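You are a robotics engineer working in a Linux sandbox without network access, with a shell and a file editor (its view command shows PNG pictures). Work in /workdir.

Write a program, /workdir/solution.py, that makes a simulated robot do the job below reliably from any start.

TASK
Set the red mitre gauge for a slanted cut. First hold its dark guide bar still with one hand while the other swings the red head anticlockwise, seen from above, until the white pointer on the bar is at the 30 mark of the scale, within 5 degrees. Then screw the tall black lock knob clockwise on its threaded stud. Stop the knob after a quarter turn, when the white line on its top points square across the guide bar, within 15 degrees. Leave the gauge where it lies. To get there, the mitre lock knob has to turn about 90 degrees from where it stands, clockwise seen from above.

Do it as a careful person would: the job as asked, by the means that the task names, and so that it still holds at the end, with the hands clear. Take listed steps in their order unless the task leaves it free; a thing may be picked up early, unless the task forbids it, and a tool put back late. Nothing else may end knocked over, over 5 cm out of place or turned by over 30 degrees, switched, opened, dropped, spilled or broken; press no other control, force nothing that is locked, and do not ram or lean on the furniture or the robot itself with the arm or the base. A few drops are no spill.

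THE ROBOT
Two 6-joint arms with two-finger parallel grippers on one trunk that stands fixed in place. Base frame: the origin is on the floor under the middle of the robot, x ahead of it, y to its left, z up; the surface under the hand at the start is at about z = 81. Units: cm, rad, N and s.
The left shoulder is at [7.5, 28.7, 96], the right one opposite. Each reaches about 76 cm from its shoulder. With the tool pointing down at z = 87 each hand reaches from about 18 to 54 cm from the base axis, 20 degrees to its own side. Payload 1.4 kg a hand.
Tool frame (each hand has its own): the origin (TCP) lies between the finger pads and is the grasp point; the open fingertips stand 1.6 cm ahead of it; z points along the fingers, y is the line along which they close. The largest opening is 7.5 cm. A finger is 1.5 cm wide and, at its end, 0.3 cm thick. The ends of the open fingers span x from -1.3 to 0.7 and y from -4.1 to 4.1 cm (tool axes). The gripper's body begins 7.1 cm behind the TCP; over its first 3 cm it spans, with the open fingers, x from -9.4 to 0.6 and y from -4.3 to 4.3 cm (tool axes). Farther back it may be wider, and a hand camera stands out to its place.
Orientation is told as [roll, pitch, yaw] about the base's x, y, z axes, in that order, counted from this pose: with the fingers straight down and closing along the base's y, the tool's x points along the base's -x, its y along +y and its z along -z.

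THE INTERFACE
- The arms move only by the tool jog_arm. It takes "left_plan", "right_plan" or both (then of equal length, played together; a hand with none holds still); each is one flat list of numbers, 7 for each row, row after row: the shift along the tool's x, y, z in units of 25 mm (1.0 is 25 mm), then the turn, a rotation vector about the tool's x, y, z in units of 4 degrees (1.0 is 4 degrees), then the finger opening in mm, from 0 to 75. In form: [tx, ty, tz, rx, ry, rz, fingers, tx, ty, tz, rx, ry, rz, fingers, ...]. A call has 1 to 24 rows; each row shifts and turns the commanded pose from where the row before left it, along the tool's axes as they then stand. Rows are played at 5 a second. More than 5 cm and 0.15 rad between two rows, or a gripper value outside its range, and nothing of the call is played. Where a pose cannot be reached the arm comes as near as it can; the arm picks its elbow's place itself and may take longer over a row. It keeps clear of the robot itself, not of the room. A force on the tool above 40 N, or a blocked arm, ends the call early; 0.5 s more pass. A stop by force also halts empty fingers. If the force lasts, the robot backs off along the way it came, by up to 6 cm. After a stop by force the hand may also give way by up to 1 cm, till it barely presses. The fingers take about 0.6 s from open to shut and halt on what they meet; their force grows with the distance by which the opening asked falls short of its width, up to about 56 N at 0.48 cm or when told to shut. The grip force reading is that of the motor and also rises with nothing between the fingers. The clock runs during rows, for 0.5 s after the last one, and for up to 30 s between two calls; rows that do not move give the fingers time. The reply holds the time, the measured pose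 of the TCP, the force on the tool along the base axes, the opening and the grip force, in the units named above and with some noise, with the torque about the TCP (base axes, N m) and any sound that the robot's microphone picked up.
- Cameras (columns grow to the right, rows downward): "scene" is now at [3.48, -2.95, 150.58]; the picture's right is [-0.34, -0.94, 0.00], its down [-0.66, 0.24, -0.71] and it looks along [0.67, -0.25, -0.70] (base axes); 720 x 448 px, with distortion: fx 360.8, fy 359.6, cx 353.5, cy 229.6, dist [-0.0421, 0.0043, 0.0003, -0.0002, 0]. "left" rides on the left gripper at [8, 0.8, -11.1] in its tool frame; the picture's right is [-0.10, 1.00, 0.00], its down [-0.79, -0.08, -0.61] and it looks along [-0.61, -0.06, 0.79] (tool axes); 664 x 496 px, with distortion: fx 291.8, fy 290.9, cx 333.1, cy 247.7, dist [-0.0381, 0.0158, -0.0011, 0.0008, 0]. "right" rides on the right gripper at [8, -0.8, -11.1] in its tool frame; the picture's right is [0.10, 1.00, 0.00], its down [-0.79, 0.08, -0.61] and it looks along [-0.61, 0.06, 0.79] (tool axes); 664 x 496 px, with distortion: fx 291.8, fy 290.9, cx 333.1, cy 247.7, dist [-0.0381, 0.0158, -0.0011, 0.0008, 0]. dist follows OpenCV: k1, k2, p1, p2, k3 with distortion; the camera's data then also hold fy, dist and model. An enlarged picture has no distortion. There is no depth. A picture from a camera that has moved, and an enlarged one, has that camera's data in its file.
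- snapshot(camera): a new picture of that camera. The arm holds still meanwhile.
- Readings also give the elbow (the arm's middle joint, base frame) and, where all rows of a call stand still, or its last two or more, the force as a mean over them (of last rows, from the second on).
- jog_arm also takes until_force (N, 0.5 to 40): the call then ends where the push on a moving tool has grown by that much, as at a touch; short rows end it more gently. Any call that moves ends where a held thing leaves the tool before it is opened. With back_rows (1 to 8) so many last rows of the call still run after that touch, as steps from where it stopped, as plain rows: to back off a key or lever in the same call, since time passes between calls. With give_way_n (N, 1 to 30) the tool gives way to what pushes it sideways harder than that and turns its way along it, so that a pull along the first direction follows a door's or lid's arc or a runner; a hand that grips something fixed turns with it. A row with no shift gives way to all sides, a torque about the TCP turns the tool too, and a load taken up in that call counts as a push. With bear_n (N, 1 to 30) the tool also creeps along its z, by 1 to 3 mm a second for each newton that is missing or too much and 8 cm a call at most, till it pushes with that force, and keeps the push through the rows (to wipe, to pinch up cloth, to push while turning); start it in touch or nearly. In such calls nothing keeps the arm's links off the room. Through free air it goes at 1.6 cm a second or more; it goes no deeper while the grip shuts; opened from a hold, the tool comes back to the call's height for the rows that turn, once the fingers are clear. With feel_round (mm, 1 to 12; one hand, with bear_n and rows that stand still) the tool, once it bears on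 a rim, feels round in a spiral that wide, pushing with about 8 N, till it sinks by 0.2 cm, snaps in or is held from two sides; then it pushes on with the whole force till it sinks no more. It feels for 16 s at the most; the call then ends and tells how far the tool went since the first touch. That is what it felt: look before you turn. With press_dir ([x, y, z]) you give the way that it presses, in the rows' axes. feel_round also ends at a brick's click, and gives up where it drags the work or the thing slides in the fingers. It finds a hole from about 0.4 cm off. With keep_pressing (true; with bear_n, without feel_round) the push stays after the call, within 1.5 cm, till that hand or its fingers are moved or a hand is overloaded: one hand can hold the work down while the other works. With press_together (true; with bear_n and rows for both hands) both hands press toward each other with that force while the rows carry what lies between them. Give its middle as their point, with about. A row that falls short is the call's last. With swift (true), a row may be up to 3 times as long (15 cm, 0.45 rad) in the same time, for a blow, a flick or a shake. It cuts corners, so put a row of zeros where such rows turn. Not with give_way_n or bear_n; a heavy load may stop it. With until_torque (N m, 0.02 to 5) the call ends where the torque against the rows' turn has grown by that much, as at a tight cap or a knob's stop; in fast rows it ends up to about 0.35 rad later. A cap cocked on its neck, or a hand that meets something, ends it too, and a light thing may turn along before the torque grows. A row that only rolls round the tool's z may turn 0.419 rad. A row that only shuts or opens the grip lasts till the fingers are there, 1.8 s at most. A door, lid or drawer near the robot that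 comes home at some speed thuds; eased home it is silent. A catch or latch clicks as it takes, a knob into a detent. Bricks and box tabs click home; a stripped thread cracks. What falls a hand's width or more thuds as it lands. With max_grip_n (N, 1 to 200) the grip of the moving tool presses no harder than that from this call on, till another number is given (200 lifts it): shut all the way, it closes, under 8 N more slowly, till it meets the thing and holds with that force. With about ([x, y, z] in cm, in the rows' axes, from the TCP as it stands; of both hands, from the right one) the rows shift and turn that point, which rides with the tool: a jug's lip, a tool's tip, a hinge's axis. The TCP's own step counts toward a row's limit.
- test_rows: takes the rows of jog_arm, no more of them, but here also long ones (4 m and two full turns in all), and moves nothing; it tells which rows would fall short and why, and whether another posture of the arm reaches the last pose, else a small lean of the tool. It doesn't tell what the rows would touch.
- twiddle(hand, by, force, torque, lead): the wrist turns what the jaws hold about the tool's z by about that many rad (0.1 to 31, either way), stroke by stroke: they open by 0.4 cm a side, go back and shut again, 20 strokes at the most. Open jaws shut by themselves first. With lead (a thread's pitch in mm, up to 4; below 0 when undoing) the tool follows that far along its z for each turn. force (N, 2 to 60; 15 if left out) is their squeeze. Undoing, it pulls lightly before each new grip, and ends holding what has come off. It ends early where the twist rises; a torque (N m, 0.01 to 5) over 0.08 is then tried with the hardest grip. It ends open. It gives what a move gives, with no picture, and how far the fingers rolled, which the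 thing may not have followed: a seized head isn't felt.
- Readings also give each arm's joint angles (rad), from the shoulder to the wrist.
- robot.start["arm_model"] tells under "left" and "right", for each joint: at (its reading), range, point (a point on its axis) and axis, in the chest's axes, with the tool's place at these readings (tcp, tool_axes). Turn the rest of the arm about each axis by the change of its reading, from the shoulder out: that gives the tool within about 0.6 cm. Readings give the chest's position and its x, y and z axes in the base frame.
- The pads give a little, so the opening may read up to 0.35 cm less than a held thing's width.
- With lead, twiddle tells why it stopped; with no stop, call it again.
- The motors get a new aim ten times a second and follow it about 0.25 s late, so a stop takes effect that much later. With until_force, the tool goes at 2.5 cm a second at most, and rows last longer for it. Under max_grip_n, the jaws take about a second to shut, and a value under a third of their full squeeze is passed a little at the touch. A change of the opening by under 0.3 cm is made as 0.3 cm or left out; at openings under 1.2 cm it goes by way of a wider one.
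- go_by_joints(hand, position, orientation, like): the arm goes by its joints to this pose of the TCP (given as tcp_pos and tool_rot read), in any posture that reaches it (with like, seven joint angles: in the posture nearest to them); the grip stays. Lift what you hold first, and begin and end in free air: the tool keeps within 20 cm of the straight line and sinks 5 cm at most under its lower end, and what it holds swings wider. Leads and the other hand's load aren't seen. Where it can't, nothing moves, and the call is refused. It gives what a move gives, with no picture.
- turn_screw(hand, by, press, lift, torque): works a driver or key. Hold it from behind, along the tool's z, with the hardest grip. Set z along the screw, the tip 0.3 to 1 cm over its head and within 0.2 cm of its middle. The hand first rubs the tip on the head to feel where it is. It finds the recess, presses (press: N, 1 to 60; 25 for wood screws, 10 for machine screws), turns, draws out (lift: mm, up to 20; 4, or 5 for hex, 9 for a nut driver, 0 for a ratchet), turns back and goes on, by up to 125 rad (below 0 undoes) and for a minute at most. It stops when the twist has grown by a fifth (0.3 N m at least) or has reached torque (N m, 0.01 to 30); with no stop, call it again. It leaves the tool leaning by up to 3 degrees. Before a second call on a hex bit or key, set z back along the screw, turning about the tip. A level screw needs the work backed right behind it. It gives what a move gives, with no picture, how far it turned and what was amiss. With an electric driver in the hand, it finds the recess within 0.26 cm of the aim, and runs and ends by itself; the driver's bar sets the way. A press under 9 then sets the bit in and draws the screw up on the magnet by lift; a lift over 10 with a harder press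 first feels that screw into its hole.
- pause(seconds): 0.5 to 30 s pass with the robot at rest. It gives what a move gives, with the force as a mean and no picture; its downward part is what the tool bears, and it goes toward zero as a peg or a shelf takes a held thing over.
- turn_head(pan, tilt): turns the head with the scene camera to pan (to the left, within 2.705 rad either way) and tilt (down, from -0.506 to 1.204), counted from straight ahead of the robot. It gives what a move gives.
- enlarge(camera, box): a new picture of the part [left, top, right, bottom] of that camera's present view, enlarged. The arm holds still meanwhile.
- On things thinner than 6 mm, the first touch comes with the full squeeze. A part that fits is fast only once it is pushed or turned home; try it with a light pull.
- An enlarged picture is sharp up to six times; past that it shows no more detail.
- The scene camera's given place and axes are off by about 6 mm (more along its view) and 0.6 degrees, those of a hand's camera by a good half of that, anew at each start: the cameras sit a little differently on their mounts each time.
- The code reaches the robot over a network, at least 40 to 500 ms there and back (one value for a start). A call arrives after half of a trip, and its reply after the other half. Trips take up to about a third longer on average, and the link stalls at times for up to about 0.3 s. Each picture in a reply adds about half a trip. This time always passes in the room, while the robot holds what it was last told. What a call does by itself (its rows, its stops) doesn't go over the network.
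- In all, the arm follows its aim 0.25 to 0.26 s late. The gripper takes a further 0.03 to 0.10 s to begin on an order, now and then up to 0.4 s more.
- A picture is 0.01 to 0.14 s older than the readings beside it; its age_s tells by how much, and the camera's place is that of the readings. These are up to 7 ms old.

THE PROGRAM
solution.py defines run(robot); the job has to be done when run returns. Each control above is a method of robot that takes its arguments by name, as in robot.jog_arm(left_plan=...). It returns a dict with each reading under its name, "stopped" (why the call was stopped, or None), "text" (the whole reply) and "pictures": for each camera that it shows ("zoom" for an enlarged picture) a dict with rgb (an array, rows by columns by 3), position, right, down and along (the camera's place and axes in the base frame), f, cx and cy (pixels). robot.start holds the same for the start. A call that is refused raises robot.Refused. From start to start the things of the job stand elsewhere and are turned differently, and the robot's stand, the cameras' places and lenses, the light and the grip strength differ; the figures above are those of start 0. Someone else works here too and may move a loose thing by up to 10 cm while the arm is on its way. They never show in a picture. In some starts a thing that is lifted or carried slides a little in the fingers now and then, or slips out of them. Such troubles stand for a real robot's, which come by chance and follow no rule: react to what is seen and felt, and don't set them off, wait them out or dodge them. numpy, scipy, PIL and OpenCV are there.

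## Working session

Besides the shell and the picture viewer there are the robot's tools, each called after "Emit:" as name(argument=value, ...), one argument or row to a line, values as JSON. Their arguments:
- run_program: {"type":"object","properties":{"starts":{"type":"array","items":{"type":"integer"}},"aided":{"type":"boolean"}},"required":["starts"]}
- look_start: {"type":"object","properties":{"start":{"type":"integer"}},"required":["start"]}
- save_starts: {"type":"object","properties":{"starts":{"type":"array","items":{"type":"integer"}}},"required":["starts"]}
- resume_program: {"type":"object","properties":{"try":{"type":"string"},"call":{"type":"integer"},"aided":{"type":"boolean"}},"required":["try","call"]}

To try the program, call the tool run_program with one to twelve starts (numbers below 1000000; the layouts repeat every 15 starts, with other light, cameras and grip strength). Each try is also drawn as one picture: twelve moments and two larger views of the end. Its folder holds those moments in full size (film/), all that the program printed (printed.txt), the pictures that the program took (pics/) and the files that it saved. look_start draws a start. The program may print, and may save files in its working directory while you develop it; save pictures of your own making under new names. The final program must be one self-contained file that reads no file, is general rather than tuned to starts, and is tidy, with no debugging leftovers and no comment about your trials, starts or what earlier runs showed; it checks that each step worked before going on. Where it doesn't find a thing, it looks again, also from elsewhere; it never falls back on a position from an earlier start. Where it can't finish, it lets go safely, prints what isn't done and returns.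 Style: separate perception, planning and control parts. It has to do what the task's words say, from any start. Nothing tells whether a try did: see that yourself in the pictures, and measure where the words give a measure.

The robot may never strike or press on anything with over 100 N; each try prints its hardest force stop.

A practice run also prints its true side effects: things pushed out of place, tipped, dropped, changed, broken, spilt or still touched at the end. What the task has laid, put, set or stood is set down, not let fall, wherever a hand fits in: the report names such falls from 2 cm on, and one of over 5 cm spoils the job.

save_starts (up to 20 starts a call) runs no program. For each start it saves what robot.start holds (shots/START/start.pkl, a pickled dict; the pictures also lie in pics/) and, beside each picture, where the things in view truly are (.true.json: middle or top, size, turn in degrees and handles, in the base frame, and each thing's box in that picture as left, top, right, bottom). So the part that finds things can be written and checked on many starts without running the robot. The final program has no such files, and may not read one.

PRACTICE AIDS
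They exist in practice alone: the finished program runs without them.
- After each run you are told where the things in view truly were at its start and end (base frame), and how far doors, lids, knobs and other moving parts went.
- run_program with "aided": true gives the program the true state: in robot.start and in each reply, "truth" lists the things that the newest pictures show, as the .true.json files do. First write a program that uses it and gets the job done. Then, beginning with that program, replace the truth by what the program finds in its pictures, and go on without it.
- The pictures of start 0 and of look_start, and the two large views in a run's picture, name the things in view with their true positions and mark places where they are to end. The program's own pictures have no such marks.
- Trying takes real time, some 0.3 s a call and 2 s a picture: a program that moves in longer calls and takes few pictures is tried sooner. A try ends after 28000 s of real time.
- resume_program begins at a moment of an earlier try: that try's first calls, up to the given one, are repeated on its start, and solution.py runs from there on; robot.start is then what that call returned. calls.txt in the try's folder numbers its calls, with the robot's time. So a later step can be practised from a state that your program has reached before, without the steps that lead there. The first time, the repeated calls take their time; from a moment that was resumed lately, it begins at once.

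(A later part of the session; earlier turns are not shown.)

Emit:
run_program(
  starts=[120,121,122,123,124,125,126,127,128,129,130,131],
)

```text
start 120: the program ran to its end; ended at 517 s after 262 calls; force stops 0; side effects: none; picture: runs/019_start120/film.png
truly, at the start (base frame, cm): mitre gauge middle [56.6, -0.1, 81.4], turned 176.0 degrees; mitre head middle [59.2, -0.3, 83.4], turned to 0.0 degrees (shut 0.0, open 45.0); mitre lock knob middle [63.1, -0.6, 87.0], turned to 0.0 degrees (shut 0.0, open 120.0); sharpener crank middle [50.9, -30.0, 89.7], turned to 0.0 degrees (shut 0.0, open 360.0); mitre fence middle [55.9, -0.1, 84.4], slid to 0.0 (shut 0.0, open 5.0); left fence knob middle [59.5, -3.9, 84.8], turned to 120.0 degrees (shut 0.0, open 120.0); right fence knob middle [60.0, 3.2, 84.8], turned to 120.0 degrees (shut 0.0, open 120.0); shavings drawer middle [57.0, -29.5, 82.8], slid to 0.0 (shut 0.0, open 4.0); pencil middle [30.0, 50.0, 81.4], turned -90.0 degrees
truly, at the end (base frame, cm): mitre gauge middle [56.8, 0.0, 81.4], turned 176.0 degrees; mitre head middle [59.2, 0.6, 83.4], turned to 29.6 degrees (shut 0.0, open 45.0); mitre lock knob middle [63.3, -0.4, 87.0], turned to 89.5 degrees (shut 0.0, open 120.0); pencil middle [30.0, 50.0, 81.4], turned -90.0 degrees; short pine board middle [40.0, -60.0, 81.9], turned -88.0 degrees; sharpener crank middle [50.9, -30.0, 89.7], turned to 0.0 degrees (shut 0.0, open 360.0); shavings drawer middle [57.0, -29.5, 82.8], slid to 0.0 (shut 0.0, open 4.0); small white panel middle [63.5, 44.0, 83.4], turned -92.0 degrees; large white panel middle [63.0, 45.0, 81.8], turned -89.0 degrees; steel rod middle [64.0, -43.2, 81.5], turned -5.0 degrees; steel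 flat bar middle [64.0, -49.0, 81.3], turned 2.0 degrees; sanding block middle [62.0, -63.0, 82.5], turned -70.0 degrees
truly, parts that move: mitre head turns from 0 (shut) to 45 (open) degrees: 0 at the start, 0 to 29.7 on the way, 29.6 at the end; mitre lock knob turns from 0 (shut) to 120 (open) degrees: 0 at the start, 0 to 89.5 on the way, 89.5 at the end; sharpener crank turns from 0 (shut) to 360 (open) degrees: 0 at the start, 0 to 0 on the way, 0 at the end; mitre fence slides from 0 (shut) to 50 (open) mm: 0 at the start, 0 to 0 on the way, 0 at the end; left fence knob turns from 0 (shut) to 120 (open) degrees: 120 at the start, 120 to 120 on the way, 120 at the end; right fence knob turns from 0 (shut) to 120 (open) degrees: 120 at the start, 120 to 120 on the way, 120 at the end; shavings drawer slides from 0 (shut) to 40 (open) mm: 0 at the start, 0 to 0 on the way, 0 at the end; blue tape hook slides from 0 (shut) to 40 (open) mm: -0 at the start, -0 to -0 on the way, -0 at the end
Done: the head is at 29.7 degrees; its mark is 30.
Done: the knob is at 90.3 degrees; its mark is 90.

start 121: the program ran to its end; ended at 210 s after 96 calls; force stops 0; side effects: none; picture: runs/019_start121/film.png
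truly, at the start (base frame, cm): mitre gauge middle [41.1, 2.7, 81.4], turned 134.0 degrees; mitre head middle [42.9, 0.9, 83.4], turned to 0.0 degrees (shut 0.0, open 45.0); mitre lock knob middle [45.6, -2.0, 87.0], turned to 0.0 degrees (shut 0.0, open 120.0); mitre fence middle [40.6, 3.2, 84.4], slid to 0.0 (shut 0.0, open 5.0); left fence knob middle [40.7, -2.1, 84.8], turned to 120.0 degrees (shut 0.0, open 120.0); right fence knob middle [45.9, 3.0, 84.8], turned to 120.0 degrees (shut 0.0, open 120.0); sharpener crank middle [50.9, -30.0, 89.7], turned to 0.0 degrees (shut 0.0, open 360.0); shavings drawer middle [57.0, -29.5, 82.8], slid to 0.0 (shut 0.0, open 4.0)
truly, at the end (base frame, cm): mitre gauge middle [41.1, 2.7, 81.4], turned 134.0 degrees; mitre head middle [43.3, 1.5, 83.4], turned to 29.8 degrees (shut 0.0, open 45.0); mitre lock knob middle [45.6, -2.0, 87.0], turned to 91.5 degrees (shut 0.0, open 120.0); pencil middle [30.0, 50.0, 81.4], turned -90.0 degrees; sharpener crank middle [50.9, -30.0, 89.7], turned to 0.0 degrees (shut 0.0, open 360.0); short pine board middle [40.0, -60.0, 81.9], turned -88.0 degrees; shavings drawer middle [57.0, -29.5, 82.8], slid to 0.0 (shut 0.0, open 4.0); small white panel middle [63.5, 44.0, 83.4], turned -92.0 degrees; large white panel middle [63.0, 45.0, 81.8], turned -89.0 degrees; steel rod middle [64.0, -43.2, 81.5], turned -5.0 degrees; steel flat bar middle [64.0, -49.0, 81.3], turned 2.0 degrees; sanding block middle [62.0, -63.0, 82.5], turned -70.0 degrees
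truly, parts that move: mitre head turns from 0 (shut) to 45 (open) degrees: 0 at the start, 0 to 29.9 on the way, 29.8 at the end; mitre lock knob turns from 0 (shut) to 120 (open) degrees: 0 at the start, 0 to 91.5 on the way, 91.5 at the end; mitre fence slides from 0 (shut) to 50 (open) mm: 0 at the start, 0 to 0 on the way, -0 at the end; left fence knob turns from 0 (shut) to 120 (open) degrees: 120 at the start, 120 to 120 on the way, 120 at the end; right fence knob turns from 0 (shut) to 120 (open) degrees: 120 at the start, 120 to 120 on the way, 120 at the end; sharpener crank turns from 0 (shut) to 360 (open) degrees: 0 at the start, 0 to 0 on the way, 0 at the end; shavings drawer slides from 0 (shut) to 40 (open) mm: 0 at the start, 0 to 0 on the way, 0 at the end
Done: the head is at 30.2 degrees; its mark is 30.
Done: the knob is at 90.9 degrees; its mark is 90.

start 122: the program ran to its end; ended at 202 s after 95 calls; force stops 0; side effects: none; picture: runs/019_start122/film.png
truly, at the start (base frame, cm): mitre gauge middle [40.8, 4.8, 81.4], turned 125.0 degrees; mitre head middle [42.3, 2.7, 83.4], turned to 0.0 degrees (shut 0.0, open 45.0); mitre lock knob middle [44.5, -0.5, 87.0], turned to 0.0 degrees (shut 0.0, open 120.0); mitre fence middle [40.4, 5.4, 84.4], slid to 0.0 (shut 0.0, open 5.0); left fence knob middle [39.7, 0.2, 84.8], turned to 120.0 degrees (shut 0.0, open 120.0); right fence knob middle [45.6, 4.3, 84.8], turned to 120.0 degrees (shut 0.0, open 120.0); sharpener crank middle [50.9, -30.0, 89.7], turned to 0.0 degrees (shut 0.0, open 360.0); shavings drawer middle [57.0, -29.5, 82.8], slid to 0.0 (shut 0.0, open 4.0); pencil middle [30.0, 50.0, 81.4], turned -90.0 degrees
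truly, at the end (base frame, cm): mitre gauge middle [40.6, 4.6, 81.4], turned 125.0 degrees; mitre head middle [42.6, 3.1, 83.4], turned to 28.4 degrees (shut 0.0, open 45.0); mitre lock knob middle [44.4, -0.7, 87.0], turned to 91.7 degrees (shut 0.0, open 120.0); pencil middle [30.0, 50.0, 81.4], turned -90.0 degrees; sharpener crank middle [50.9, -30.0, 89.7], turned to 0.0 degrees (shut 0.0, open 360.0); short pine board middle [40.0, -60.0, 81.9], turned -88.0 degrees; shavings drawer middle [57.0, -29.5, 82.8], slid to 0.0 (shut 0.0, open 4.0); small white panel middle [63.5, 44.0, 83.4], turned -92.0 degrees; large white panel middle [63.0, 45.0, 81.8], turned -89.0 degrees; steel rod middle [64.0, -43.2, 81.5], turned -5.0 degrees; steel flat bar middle [64.0, -49.0, 81.3], turned 2.0 degrees; sanding block middle [62.0, -63.0, 82.5], turned -70.0 degrees; mitre fence middle [39.7, 4.6, 84.4], slid to 0.0 (shut 0.0, open 5.0); right fence knob middle [44.7, 6.1, 84.8], turned to 120.0 degrees (shut 0.0, open 120.0)
truly, parts that move: mitre head turns from 0 (shut) to 45 (open) degrees: 0 at the start, -0.1 to 28.7 on the way, 28.4 at the end; mitre lock knob turns from 0 (shut) to 120 (open) degrees: 0 at the start, 0 to 91.7 on the way, 91.7 at the end; mitre fence slides from 0 (shut) to 50 (open) mm: 0 at the start, 0 to 0 on the way, 0 at the end; left fence knob turns from 0 (shut) to 120 (open) degrees: 120 at the start, 120 to 120 on the way, 120 at the end; right fence knob turns from 0 (shut) to 120 (open) degrees: 120 at the start, 120 to 120 on the way, 120 at the end; sharpener crank turns from 0 (shut) to 360 (open) degrees: 0 at the start, 0 to 0 on the way, 0 at the end; shavings drawer slides from 0 (shut) to 40 (open) mm: 0 at the start,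 0 to 0 on the way, 0 at the end; blue tape hook slides from 0 (shut) to 40 (open) mm: -0 at the start, -0 to -0 on the way, -0 at the end
Done: the head is at 28.6 degrees; its mark is 30.
Done: the knob is at 91.7 degrees; its mark is 90.

start 123: the program ran to its end; ended at 200 s after 99 calls; force stops 0; side effects: none; picture: runs/019_start123/film.png
truly, at the start (base frame, cm): mitre gauge middle [37.0, -12.1, 81.4], turned -76.0 degrees; mitre head middle [36.4, -9.6, 83.4], turned to 0.0 degrees (shut 0.0, open 45.0); mitre lock knob middle [35.4, -5.8, 87.0], turned to 0.0 degrees (shut 0.0, open 120.0); right fence knob middle [32.8, -9.9, 84.8], turned to 120.0 degrees (shut 0.0, open 120.0); mitre fence middle [37.2, -12.8, 84.4], slid to 0.0 (shut 0.0, open 5.0); left fence knob middle [39.8, -8.1, 84.8], turned to 120.0 degrees (shut 0.0, open 120.0); sharpener crank middle [50.9, -35.0, 89.7], turned to 0.0 degrees (shut 0.0, open 360.0); shavings drawer middle [57.0, -34.5, 82.8], slid to 0.0 (shut 0.0, open 4.0)
truly, at the end (base frame, cm): mitre gauge middle [37.1, -12.0, 81.4], turned -76.0 degrees; mitre head middle [35.8, -10.0, 83.4], turned to 30.3 degrees (shut 0.0, open 45.0); mitre lock knob middle [35.5, -5.8, 87.0], turned to 92.1 degrees (shut 0.0, open 120.0); pencil middle [30.0, 45.0, 81.4], turned -90.0 degrees; sharpener crank middle [50.9, -35.0, 89.7], turned to 0.0 degrees (shut 0.0, open 360.0); short pine board middle [40.0, -65.0, 81.9], turned -88.0 degrees; right fence knob middle [32.8, -12.1, 84.8], turned to 120.0 degrees (shut 0.0, open 120.0); shavings drawer middle [57.0, -34.5, 82.8], slid to 0.0 (shut 0.0, open 4.0); mitre fence middle [38.1, -12.3, 84.4], slid to 0.0 (shut 0.0, open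 5.0); blue tape hook middle [51.4, 69.9, 82.8], slid to -0.0 (shut 0.0, open 4.0); left fence knob middle [37.9, -7.0, 84.8], turned to 120.0 degrees (shut 0.0, open 120.0); small white panel middle [63.5, 39.0, 83.4], turned -92.0 degrees; steel rod middle [64.0, -48.2, 81.5], turned -5.0 degrees; large white panel middle [63.0, 40.0, 81.8], turned -89.0 degrees; blue tape lock middle [54.9, 69.0, 82.8], slid to 0.0 (shut 0.0, open 0.7); steel flat bar middle [64.0, -54.0, 81.3], turned 2.0 degrees
truly, parts that move: mitre head turns from 0 (shut) to 45 (open) degrees: 0 at the start, 0 to 30.6 on the way, 30.3 at the end; mitre lock knob turns from 0 (shut) to 120 (open) degrees: 0 at the start, 0 to 92.1 on the way, 92.1 at the end; right fence knob turns from 0 (shut) to 120 (open) degrees: 120 at the start, 120 to 120 on the way, 120 at the end; mitre fence slides from 0 (shut) to 50 (open) mm: 0 at the start, 0 to 0 on the way, 0 at the end; left fence knob turns from 0 (shut) to 120 (open) degrees: 120 at the start, 120 to 120 on the way, 120 at the end; sharpener crank turns from 0 (shut) to 360 (open) degrees: 0 at the start, 0 to 0 on the way, 0 at the end; shavings drawer slides from 0 (shut) to 40 (open) mm: 0 at the start, 0 to 0 on the way, 0 at the end; blue tape lock slides from 0 (shut) to 7 (open) mm: 0 at the start, 0 to 0 on the way, 0 at the end
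Done: the head is at 30.4 degrees; its mark is 30.
Done: the knob is at 91.5 degrees; its mark is 90.

start 124: the program ran to its end; ended at 299 s after 137 calls; force stops 0; side effects: none; picture: runs/019_start124/film.png
truly, at the start (base frame, cm): mitre gauge middle [37.8, -21.3, 81.4], turned -148.0 degrees; mitre head middle [39.9, -20.0, 83.4], turned to 0.0 degrees (shut 0.0, open 45.0); mitre lock knob middle [43.3, -17.9, 87.0], turned to 0.0 degrees (shut 0.0, open 120.0); mitre fence middle [37.1, -21.7, 84.4], slid to 0.0 (shut 0.0, open 5.0); left fence knob middle [42.3, -22.7, 84.8], turned to 120.0 degrees (shut 0.0, open 120.0); right fence knob middle [38.5, -16.6, 84.8], turned to 120.0 degrees (shut 0.0, open 120.0); sharpener crank middle [50.9, -50.0, 89.7], turned to 0.0 degrees (shut 0.0, open 360.0); pencil middle [30.0, 30.0, 81.4], turned -90.0 degrees; shavings drawer middle [57.0, -49.5, 82.8], slid to 0.0 (shut 0.0, open 4.0)
truly, at the end (base frame, cm): mitre gauge middle [37.9, -21.5, 81.4], turned -149.0 degrees; mitre head middle [39.5, -19.6, 83.4], turned to 30.6 degrees (shut 0.0, open 45.0); mitre lock knob middle [43.5, -18.1, 87.0], turned to 92.8 degrees (shut 0.0, open 120.0); pencil middle [30.0, 30.0, 81.4], turned -90.0 degrees; sharpener crank middle [50.9, -50.0, 89.7], turned to 0.0 degrees (shut 0.0, open 360.0); mitre fence middle [37.9, -22.5, 84.4], slid to -0.0 (shut 0.0, open 5.0); left fence knob middle [42.9, -20.8, 84.8], turned to 120.0 degrees (shut 0.0, open 120.0); right fence knob middle [36.6, -17.4, 84.8], turned to 120.0 degrees (shut 0.0, open 120.0); blue tape hook middle [51.4, 54.9, 82.8], slid to -0.0 (shut 0.0, open 4.0); blue tape lock middle [54.9, 54.1, 82.8],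 slid to 0.0 (shut 0.0, open 0.7); blue tape measure middle [54.5, 57.7, 83.0], turned -80.0 degrees; shavings drawer middle [57.0, -49.5, 82.8], slid to 0.0 (shut 0.0, open 4.0); short pine board middle [40.0, -80.0, 81.9], turned -88.0 degrees
truly, parts that move: mitre head turns from 0 (shut) to 45 (open) degrees: 0 at the start, 0 to 30.9 on the way, 30.6 at the end; mitre lock knob turns from 0 (shut) to 120 (open) degrees: 0 at the start, 0 to 92.8 on the way, 92.8 at the end; mitre fence slides from 0 (shut) to 50 (open) mm: 0 at the start, 0 to 0 on the way, -0 at the end; left fence knob turns from 0 (shut) to 120 (open) degrees: 120 at the start, 120 to 120 on the way, 120 at the end; right fence knob turns from 0 (shut) to 120 (open) degrees: 120 at the start, 120 to 120 on the way, 120 at the end; sharpener crank turns from 0 (shut) to 360 (open) degrees: 0 at the start, 0 to 0 on the way, 0 at the end; shavings drawer slides from 0 (shut) to 40 (open) mm: 0 at the start, 0 to 0 on the way, 0 at the end; blue tape hook slides from 0 (shut) to 40 (open) mm: -0 at the start, -0 to -0 on the way, -0 at the end
Done: the head is at 30.8 degrees; its mark is 30.
Done: the knob is at 92.4 degrees; its mark is 90.

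start 125: the program ran to its end; ended at 296 s after 140 calls; force stops 0; side effects: none; picture: runs/019_start125/film.png
truly, at the start (base frame, cm): mitre gauge middle [58.4, -6.2, 81.4], turned -127.0 degrees; mitre head middle [59.9, -4.2, 83.4], turned to 0.0 degrees (shut 0.0, open 45.0); mitre lock knob middle [62.3, -1.0, 87.0], turned to 0.0 degrees (shut 0.0, open 120.0); sharpener crank middle [50.9, -40.0, 89.7], turned to 0.0 degrees (shut 0.0, open 360.0); mitre fence middle [58.0, -6.8, 84.4], slid to 0.0 (shut 0.0, open 5.0); right fence knob middle [57.4, -1.5, 84.8], turned to 120.0 degrees (shut 0.0, open 120.0); pencil middle [30.0, 40.0, 81.4], turned -90.0 degrees; shavings drawer middle [57.0, -39.5, 82.8], slid to 0.0 (shut 0.0, open 4.0); left fence knob middle [63.2, -5.9, 84.8], turned to 120.0 degrees (shut 0.0, open 120.0)
truly, at the end (base frame, cm): mitre gauge middle [58.5, -6.1, 81.4], turned -125.0 degrees; mitre head middle [59.2, -3.8, 83.4], turned to 28.4 degrees (shut 0.0, open 45.0); mitre lock knob middle [62.2, -0.8, 87.0], turned to 91.4 degrees (shut 0.0, open 120.0); pencil middle [30.0, 40.0, 81.4], turned -90.0 degrees; sharpener crank middle [50.9, -40.0, 89.7], turned to 0.0 degrees (shut 0.0, open 360.0); shavings drawer middle [57.0, -39.5, 82.8], slid to 0.0 (shut 0.0, open 4.0); short pine board middle [40.0, -70.0, 81.9], turned -88.0 degrees; blue tape hook middle [51.4, 64.9, 82.8], slid to -0.0 (shut 0.0, open 4.0); blue tape lock middle [54.9, 64.0, 82.8], slid to 0.0 (shut 0.0, open 0.7); blue tape measure middle [54.5, 67.7, 83.0], turned -80.0 degrees; small white panel middle [63.5, 34.0, 83.4], turned -92.0 degrees; large white panel middle [63.0, 35.0, 81.8], turned -89.0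 degrees; steel rod middle [64.0, -53.2, 81.5], turned -5.0 degrees
truly, parts that move: mitre head turns from 0 (shut) to 45 (open) degrees: 0 at the start, -0.2 to 29.4 on the way, 28.4 at the end; mitre lock knob turns from 0 (shut) to 120 (open) degrees: 0 at the start, 0 to 91.4 on the way, 91.4 at the end; sharpener crank turns from 0 (shut) to 360 (open) degrees: 0 at the start, 0 to 0 on the way, 0 at the end; mitre fence slides from 0 (shut) to 50 (open) mm: 0 at the start, 0 to 0 on the way, 0 at the end; right fence knob turns from 0 (shut) to 120 (open) degrees: 120 at the start, 120 to 120 on the way, 120 at the end; shavings drawer slides from 0 (shut) to 40 (open) mm: 0 at the start, 0 to 0 on the way, 0 at the end; left fence knob turns from 0 (shut) to 120 (open) degrees: 120 at the start, 120 to 120 on the way, 120 at the end; blue tape hook slides from 0 (shut) to 40 (open) mm: -0 at the start, -0 to -0 on the way, -0 at the end
Done: the head is at 28.5 degrees; its mark is 30.
Done: the knob is at 91.6 degrees; its mark is 90.

start 126: the program ran to its end; ended at 331 s after 149 calls; force stops 0; side effects: none; picture: runs/019_start126/film.png
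truly, at the start (base frame, cm): mitre gauge middle [40.4, 13.6, 81.4], turned -88.0 degrees; mitre head middle [40.4, 16.2, 83.4], turned to 0.0 degrees (shut 0.0, open 45.0); mitre lock knob middle [40.2, 20.1, 87.0], turned to 0.0 degrees (shut 0.0, open 120.0); right fence knob middle [36.7, 16.6, 84.8], turned to 120.0 degrees (shut 0.0, open 120.0); left fence knob middle [43.9, 16.8, 84.8], turned to 120.0 degrees (shut 0.0, open 120.0); mitre fence middle [40.4, 12.9, 84.4], slid to 0.0 (shut 0.0, open 5.0); pencil middle [35.0, 50.0, 81.4], turned -90.0 degrees; sharpener crank middle [55.9, -30.0, 89.7], turned to 0.0 degrees (shut 0.0, open 360.0)
truly, at the end (base frame, cm): mitre gauge middle [40.5, 13.8, 81.4], turned -95.0 degrees; mitre head middle [40.0, 16.2, 83.4], turned to 29.3 degrees (shut 0.0, open 45.0); mitre lock knob middle [41.1, 20.2, 87.0], turned to 92.5 degrees (shut 0.0, open 120.0); pencil middle [35.0, 50.0, 81.4], turned -90.0 degrees; short pine board middle [45.0, -60.0, 81.9], turned -88.0 degrees; left fence knob middle [43.0, 18.2, 84.8], turned to 120.0 degrees (shut 0.0, open 120.0); right fence knob middle [36.4, 15.2, 84.8], turned to 120.0 degrees (shut 0.0, open 120.0); sharpener crank middle [55.9, -30.0, 89.7], turned to 0.0 degrees (shut 0.0, open 360.0); mitre fence middle [41.3, 13.2, 84.4], slid to -0.0 (shut 0.0, open 5.0); shavings drawer middle [62.0, -29.5, 82.8], slid to 0.0 (shut 0.0, open 4.0); small white panel middle [68.5, 44.0, 83.4], turned -92.0 degrees
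truly, parts that move: mitre head turns from 0 (shut) to 45 (open) degrees: 0 at the start, 0 to 29.5 on the way, 29.3 at the end; mitre lock knob turns from 0 (shut) to 120 (open) degrees: 0 at the start, 0 to 92.5 on the way, 92.5 at the end; right fence knob turns from 0 (shut) to 120 (open) degrees: 120 at the start, 120 to 120 on the way, 120 at the end; left fence knob turns from 0 (shut) to 120 (open) degrees: 120 at the start, 120 to 120 on the way, 120 at the end; mitre fence slides from 0 (shut) to 50 (open) mm: 0 at the start, 0 to 0 on the way, -0 at the end; sharpener crank turns from 0 (shut) to 360 (open) degrees: 0 at the start, 0 to 0 on the way, 0 at the end; shavings drawer slides from 0 (shut) to 40 (open) mm: 0 at the start, 0 to 0 on the way, 0 at the end
The fence is blocked: turning the whole gauge by 9 degrees.
Done: the head is at 29.4 degrees; its mark is 30.
Done: the knob is at 92.6 degrees; its mark is 90.

start 127: the program ran to its end; ended at 327 s after 136 calls; force stops 0; side effects: none; picture: runs/019_start127/film.png
truly, at the start (base frame, cm): mitre gauge middle [46.9, 1.3, 81.4], turned 148.0 degrees; mitre head middle [49.1, 0.0, 83.4], turned to 0.0 degrees (shut 0.0, open 45.0); mitre lock knob middle [52.5, -2.1, 87.0], turned to 0.0 degrees (shut 0.0, open 120.0); mitre fence middle [46.3, 1.7, 84.4], slid to 0.0 (shut 0.0, open 5.0); sharpener crank middle [50.9, -30.0, 89.7], turned to 0.0 degrees (shut 0.0, open 360.0); left fence knob middle [47.7, -3.4, 84.8], turned to 120.0 degrees (shut 0.0, open 120.0); right fence knob middle [51.5, 2.7, 84.8], turned to 120.0 degrees (shut 0.0, open 120.0); shavings drawer middle [57.0, -29.5, 82.8], slid to 0.0 (shut 0.0, open 4.0); pencil middle [30.0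, 50.0, 81.4], turned -90.0 degrees
truly, at the end (base frame, cm): mitre gauge middle [46.9, 1.1, 81.4], turned 149.0 degrees; mitre head middle [49.3, 0.6, 83.4], turned to 29.4 degrees (shut 0.0, open 45.0); mitre lock knob middle [52.4, -2.3, 87.0], turned to 91.9 degrees (shut 0.0, open 120.0); pencil middle [30.0, 50.0, 81.4], turned -90.0 degrees; sharpener crank middle [50.9, -30.0, 89.7], turned to 0.0 degrees (shut 0.0, open 360.0); short pine board middle [40.0, -60.0, 81.9], turned -88.0 degrees; shavings drawer middle [57.0, -29.5, 82.8], slid to 0.0 (shut 0.0, open 4.0); small white panel middle [63.5, 44.0, 83.4], turned -92.0 degrees; large white panel middle [63.0, 45.0, 81.8], turned -89.0 degrees; steel rod middle [64.0, -43.2, 81.5], turned -5.0 degrees; steel flat bar middle [64.0, -49.0, 81.3], turned 2.0 degrees; sanding block middle [62.0, -63.0, 82.5], turned -70.0 degrees
truly, parts that move: mitre head turns from 0 (shut) to 45 (open) degrees: 0 at the start, -0.1 to 29.6 on the way, 29.4 at the end; mitre lock knob turns from 0 (shut) to 120 (open) degrees: 0 at the start, 0 to 91.9 on the way, 91.9 at the end; mitre fence slides from 0 (shut) to 50 (open) mm: 0 at the start, 0 to 0 on the way, -0 at the end; sharpener crank turns from 0 (shut) to 360 (open) degrees: 0 at the start, 0 to 0 on the way, 0 at the end; left fence knob turns from 0 (shut) to 120 (open) degrees: 120 at the start, 120 to 120 on the way, 120 at the end; right fence knob turns from 0 (shut) to 120 (open) degrees: 120 at the start, 120 to 120 on the way, 120 at the end; shavings drawer slides from 0 (shut) to 40 (open) mm: 0 at the start, 0 to 0 on the way, 0 at the end; blue tape hook slides from 0 (shut) to 40 (open) mm: -0 at the start, -0 to -0 on the way, -0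 at the end
Done: the head is at 29.3 degrees; its mark is 30.
Done: the knob is at 91.3 degrees; its mark is 90.

start 128: the program ran to its end; ended at 233 s after 98 calls; force stops 0; side effects: none; picture: runs/019_start128/film.png
truly, at the start (base frame, cm): mitre gauge middle [40.9, -9.7, 81.4], turned 101.0 degrees; mitre head middle [41.4, -12.2, 83.4], turned to 0.0 degrees (shut 0.0, open 45.0); mitre lock knob middle [42.1, -16.1, 87.0], turned to 0.0 degrees (shut 0.0, open 120.0); mitre fence middle [40.8, -9.0, 84.4], slid to 0.0 (shut 0.0, open 5.0); left fence knob middle [38.0, -13.5, 84.8], turned to 120.0 degrees (shut 0.0, open 120.0); right fence knob middle [45.0, -12.2, 84.8], turned to 120.0 degrees (shut 0.0, open 120.0); sharpener crank middle [50.9, -40.0, 89.7], turned to 0.0 degrees (shut 0.0, open 360.0); shavings drawer middle [57.0, -39.5, 82.8], slid to 0.0 (shut 0.0, open 4.0); pencil middle [30.0, 40.0, 81.4], turned -90.0 degrees
truly, at the end (base frame, cm): mitre gauge middle [40.8, -9.7, 81.4], turned 100.0 degrees; mitre head middle [42.0, -11.9, 83.4], turned to 29.4 degrees (shut 0.0, open 45.0); mitre lock knob middle [42.0, -16.1, 87.0], turned to 92.4 degrees (shut 0.0, open 120.0); pencil middle [30.0, 40.0, 81.4], turned -90.0 degrees; sharpener crank middle [50.9, -40.0, 89.7], turned to 0.0 degrees (shut 0.0, open 360.0); shavings drawer middle [57.0, -39.5, 82.8], slid to 0.0 (shut 0.0, open 4.0); left fence knob middle [39.6, -14.7, 84.8], turned to 120.0 degrees (shut 0.0, open 120.0); short pine board middle [40.0, -70.0, 81.9], turned -88.0 degrees; blue tape hook middle [51.4, 64.9, 82.8], slid to -0.0 (shut 0.0, open 4.0); blue tape lock middle [54.9, 64.1, 82.8], slid to 0.0 (shut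 0.0, open 0.7); small white panel middle [63.5, 34.0, 83.4], turned -92.0 degrees; mitre fence middle [39.9, -9.4, 84.4], slid to 0.0 (shut 0.0, open 5.0); large white panel middle [63.0, 35.0, 81.8], turned -89.0 degrees; blue tape measure middle [54.5, 67.7, 83.0], turned -80.0 degrees; right fence knob middle [45.2, -10.1, 84.8], turned to 120.0 degrees (shut 0.0, open 120.0); steel rod middle [64.0, -53.2, 81.5], turned -5.0 degrees
truly, parts that move: mitre head turns from 0 (shut) to 45 (open) degrees: 0 at the start, -0.1 to 29.4 on the way, 29.4 at the end; mitre lock knob turns from 0 (shut) to 120 (open) degrees: 0 at the start, 0 to 92.4 on the way, 92.4 at the end; mitre fence slides from 0 (shut) to 50 (open) mm: 0 at the start, 0 to 0 on the way, 0 at the end; left fence knob turns from 0 (shut) to 120 (open) degrees: 120 at the start, 120 to 120 on the way, 120 at the end; right fence knob turns from 0 (shut) to 120 (open) degrees: 120 at the start, 120 to 120 on the way, 120 at the end; sharpener crank turns from 0 (shut) to 360 (open) degrees: 0 at the start, 0 to 0 on the way, 0 at the end; shavings drawer slides from 0 (shut) to 40 (open) mm: 0 at the start, 0 to 0 on the way, 0 at the end; blue tape hook slides from 0 (shut) to 40 (open) mm: -0 at the start, -0 to -0 on the way, -0 at the end
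Done: the head is at 29.6 degrees; its mark is 30.
Done: the knob is at 91.7 degrees; its mark is 90.

start 129: the program ran to its end; ended at 328 s after 157 calls; force stops 0; side effects: none; picture: runs/019_start129/film.png
truly, at the start (base frame, cm): mitre gauge middle [41.3, -2.2, 81.4], turned 149.0 degrees; mitre head middle [43.6, -3.5, 83.4], turned to 0.0 degrees (shut 0.0, open 45.0); mitre lock knob middle [46.9, -5.5, 87.0], turned to 0.0 degrees (shut 0.0, open 120.0); left fence knob middle [42.2, -6.9, 84.8], turned to 120.0 degrees (shut 0.0, open 120.0); mitre fence middle [40.7, -1.8, 84.4], slid to 0.0 (shut 0.0, open 5.0); right fence knob middle [45.9, -0.7, 84.8], turned to 120.0 degrees (shut 0.0, open 120.0); sharpener crank middle [55.9, -35.0, 89.7], turned to 0.0 degrees (shut 0.0, open 360.0); shavings drawer middle [62.0, -34.5, 82.8], slid to 0.0 (shut 0.0, open 4.0); pencil middle [35.0, 45.0, 81.4], turned -90.0 degrees
truly, at the end (base frame, cm): mitre gauge middle [41.3, -2.4, 81.4], turned 150.0 degrees; mitre head middle [43.7, -2.8, 83.4], turned to 31.3 degrees (shut 0.0, open 45.0); mitre lock knob middle [46.9, -5.6, 87.0], turned to 92.5 degrees (shut 0.0, open 120.0); pencil middle [35.0, 45.0, 81.4], turned -90.0 degrees; sharpener crank middle [55.9, -35.0, 89.7], turned to 0.0 degrees (shut 0.0, open 360.0); short pine board middle [45.0, -65.0, 81.9], turned -88.0 degrees; shavings drawer middle [62.0, -34.5, 82.8], slid to 0.0 (shut 0.0, open 4.0); left fence knob middle [44.4, -6.4, 84.8], turned to 120.0 degrees (shut 0.0, open 120.0); blue tape hook middle [56.4, 69.9, 82.8], slid to -0.0 (shut 0.0, open 4.0)
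truly, parts that move: mitre head turns from 0 (shut) to 45 (open) degrees: 0 at the start, 0 to 31.3 on the way, 31.3 at the end; mitre lock knob turns from 0 (shut) to 120 (open) degrees: 0 at the start, 0 to 92.5 on the way, 92.5 at the end; left fence knob turns from 0 (shut) to 120 (open) degrees: 120 at the start, 120 to 120 on the way, 120 at the end; mitre fence slides from 0 (shut) to 50 (open) mm: 0 at the start, 0 to 0 on the way, 0 at the end; right fence knob turns from 0 (shut) to 120 (open) degrees: 120 at the start, 120 to 120 on the way, 120 at the end; sharpener crank turns from 0 (shut) to 360 (open) degrees: 0 at the start, 0 to 0 on the way, 0 at the end; shavings drawer slides from 0 (shut) to 40 (open) mm: 0 at the start, 0 to 0 on the way, 0 at the end; blue tape hook slides from 0 (shut) to 40 (open) mm: -0 at the start, -0 to -0 on the way, -0 at the end
Starting the step again: the left arm stopped: stopped in row 1 (left hand): the arm was blocked (hand on the robot's body); the commanded pose is now the measured one.
Done: the head is at 31.3 degrees; its mark is 30.
Done: the knob is at 94.2 degrees; its mark is 90.

start 130: the program ran to its end; ended at 278 s after 133 calls; force stops 0; side effects: none; picture: runs/019_start130/film.png
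truly, at the start (base frame, cm): mitre gauge middle [52.9, -3.1, 81.4], turned -119.0 degrees; mitre head middle [54.2, -0.8, 83.4], turned to 0.0 degrees (shut 0.0, open 45.0); mitre lock knob middle [56.0, 2.6, 87.0], turned to 0.0 degrees (shut 0.0, open 120.0); mitre fence middle [52.6, -3.7, 84.4], slid to 0.0 (shut 0.0, open 5.0); sharpener crank middle [50.9, -30.0, 89.7], turned to 0.0 degrees (shut 0.0, open 360.0); right fence knob middle [51.3, 1.4, 84.8], turned to 120.0 degrees (shut 0.0, open 120.0); left fence knob middle [57.6, -2.1, 84.8], turned to 120.0 degrees (shut 0.0, open 120.0); shavings drawer middle [57.0, -29.5, 82.8], slid to 0.0 (shut 0.0, open 4.0); pencil middle [30.0, 50.0, 81.4], turned -90.0 degrees
truly, at the end (base frame, cm): mitre gauge middle [53.1, -3.1, 81.4], turned -119.0 degrees; mitre head middle [53.6, -0.7, 83.4], turned to 30.0 degrees (shut 0.0, open 45.0); mitre lock knob middle [56.2, 2.5, 87.0], turned to 92.4 degrees (shut 0.0, open 120.0); pencil middle [30.0, 50.0, 81.4], turned -90.0 degrees; short pine board middle [40.0, -60.0, 81.9], turned -88.0 degrees; sharpener crank middle [50.9, -30.0, 89.7], turned to 0.0 degrees (shut 0.0, open 360.0); shavings drawer middle [57.0, -29.5, 82.8], slid to 0.0 (shut 0.0, open 4.0); small white panel middle [63.5, 44.0, 83.4], turned -92.0 degrees; large white panel middle [63.0, 45.0, 81.8], turned -89.0 degrees; steel rod middle [64.0, -43.2, 81.5], turned -5.0 degrees; steel flat bar middle [64.0, -49.0, 81.3], turned 2.0 degrees; sanding block middle [62.0, -63.0, 82.5], turned -70.0 degrees
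truly, parts that move: mitre head turns from 0 (shut) to 45 (open) degrees: 0 at the start, -0.1 to 30.3 on the way, 30 at the end; mitre lock knob turns from 0 (shut) to 120 (open) degrees: 0 at the start, 0 to 92.4 on the way, 92.4 at the end; mitre fence slides from 0 (shut) to 50 (open) mm: 0 at the start, 0 to 0 on the way, -0 at the end; sharpener crank turns from 0 (shut) to 360 (open) degrees: 0 at the start, 0 to 0 on the way, 0 at the end; right fence knob turns from 0 (shut) to 120 (open) degrees: 120 at the start, 120 to 120 on the way, 120 at the end; left fence knob turns from 0 (shut) to 120 (open) degrees: 120 at the start, 120 to 120 on the way, 120 at the end; shavings drawer slides from 0 (shut) to 40 (open) mm: 0 at the start, 0 to 0 on the way, 0 at the end; blue tape hook slides from 0 (shut) to 40 (open) mm: -0 at the start, -0 to -0 on the way, -0 at the end
Done: the head is at 30.0 degrees; its mark is 30.
Done: the knob is at 93.0 degrees; its mark is 90.

start 131: the program ran to its end; ended at 219 s after 101 calls; force stops 0; side effects: none; picture: runs/019_start131/film.png
truly, at the start (base frame, cm): mitre gauge middle [47.0, -0.2, 81.4], turned 69.0 degrees; mitre head middle [46.0, -2.6, 83.4], turned to 0.0 degrees (shut 0.0, open 45.0); mitre lock knob middle [44.6, -6.2, 87.0], turned to 0.0 degrees (shut 0.0, open 120.0); left fence knob middle [42.5, -1.8, 84.8], turned to 120.0 degrees (shut 0.0, open 120.0); right fence knob middle [49.2, -4.4, 84.8], turned to 120.0 degrees (shut 0.0, open 120.0); mitre fence middle [47.2, 0.5, 84.4], slid to 0.0 (shut 0.0, open 5.0); sharpener crank middle [60.9, -30.0, 89.7], turned to 0.0 degrees (shut 0.0, open 360.0); pencil middle [40.0, 50.0, 81.4], turned -90.0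 degrees; shavings drawer middle [67.0, -29.5, 82.8], slid to 0.0 (shut 0.0, open 4.0)
truly, at the end (base frame, cm): mitre gauge middle [47.1, -0.2, 81.4], turned 68.0 degrees; mitre head middle [46.9, -2.7, 83.4], turned to 30.2 degrees (shut 0.0, open 45.0); mitre lock knob middle [44.7, -6.3, 87.0], turned to 91.4 degrees (shut 0.0, open 120.0); pencil middle [40.0, 50.0, 81.4], turned -90.0 degrees; short pine board middle [50.0, -60.0, 81.9], turned -88.0 degrees; sharpener crank middle [60.9, -30.0, 89.7], turned to 0.0 degrees (shut 0.0, open 360.0)
truly, parts that move: mitre head turns from 0 (shut) to 45 (open) degrees: 0 at the start, 0 to 30.3 on the way, 30.2 at the end; mitre lock knob turns from 0 (shut) to 120 (open) degrees: 0 at the start, 0 to 91.4 on the way, 91.4 at the end; left fence knob turns from 0 (shut) to 120 (open) degrees: 120 at the start, 120 to 120 on the way, 120 at the end; right fence knob turns from 0 (shut) to 120 (open) degrees: 120 at the start, 120 to 120 on the way, 120 at the end; mitre fence slides from 0 (shut) to 50 (open) mm: 0 at the start, 0 to 0 on the way, 0 at the end; sharpener crank turns from 0 (shut) to 360 (open) degrees: 0 at the start, 0 to 0 on the way, 0 at the end; shavings drawer slides from 0 (shut) to 40 (open) mm: 0 at the start, 0 to 0 on the way, 0 at the end
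Done: the head is at 30.3 degrees; its mark is 30.
Done: the knob is at 91.8 degrees; its mark is 90.
```

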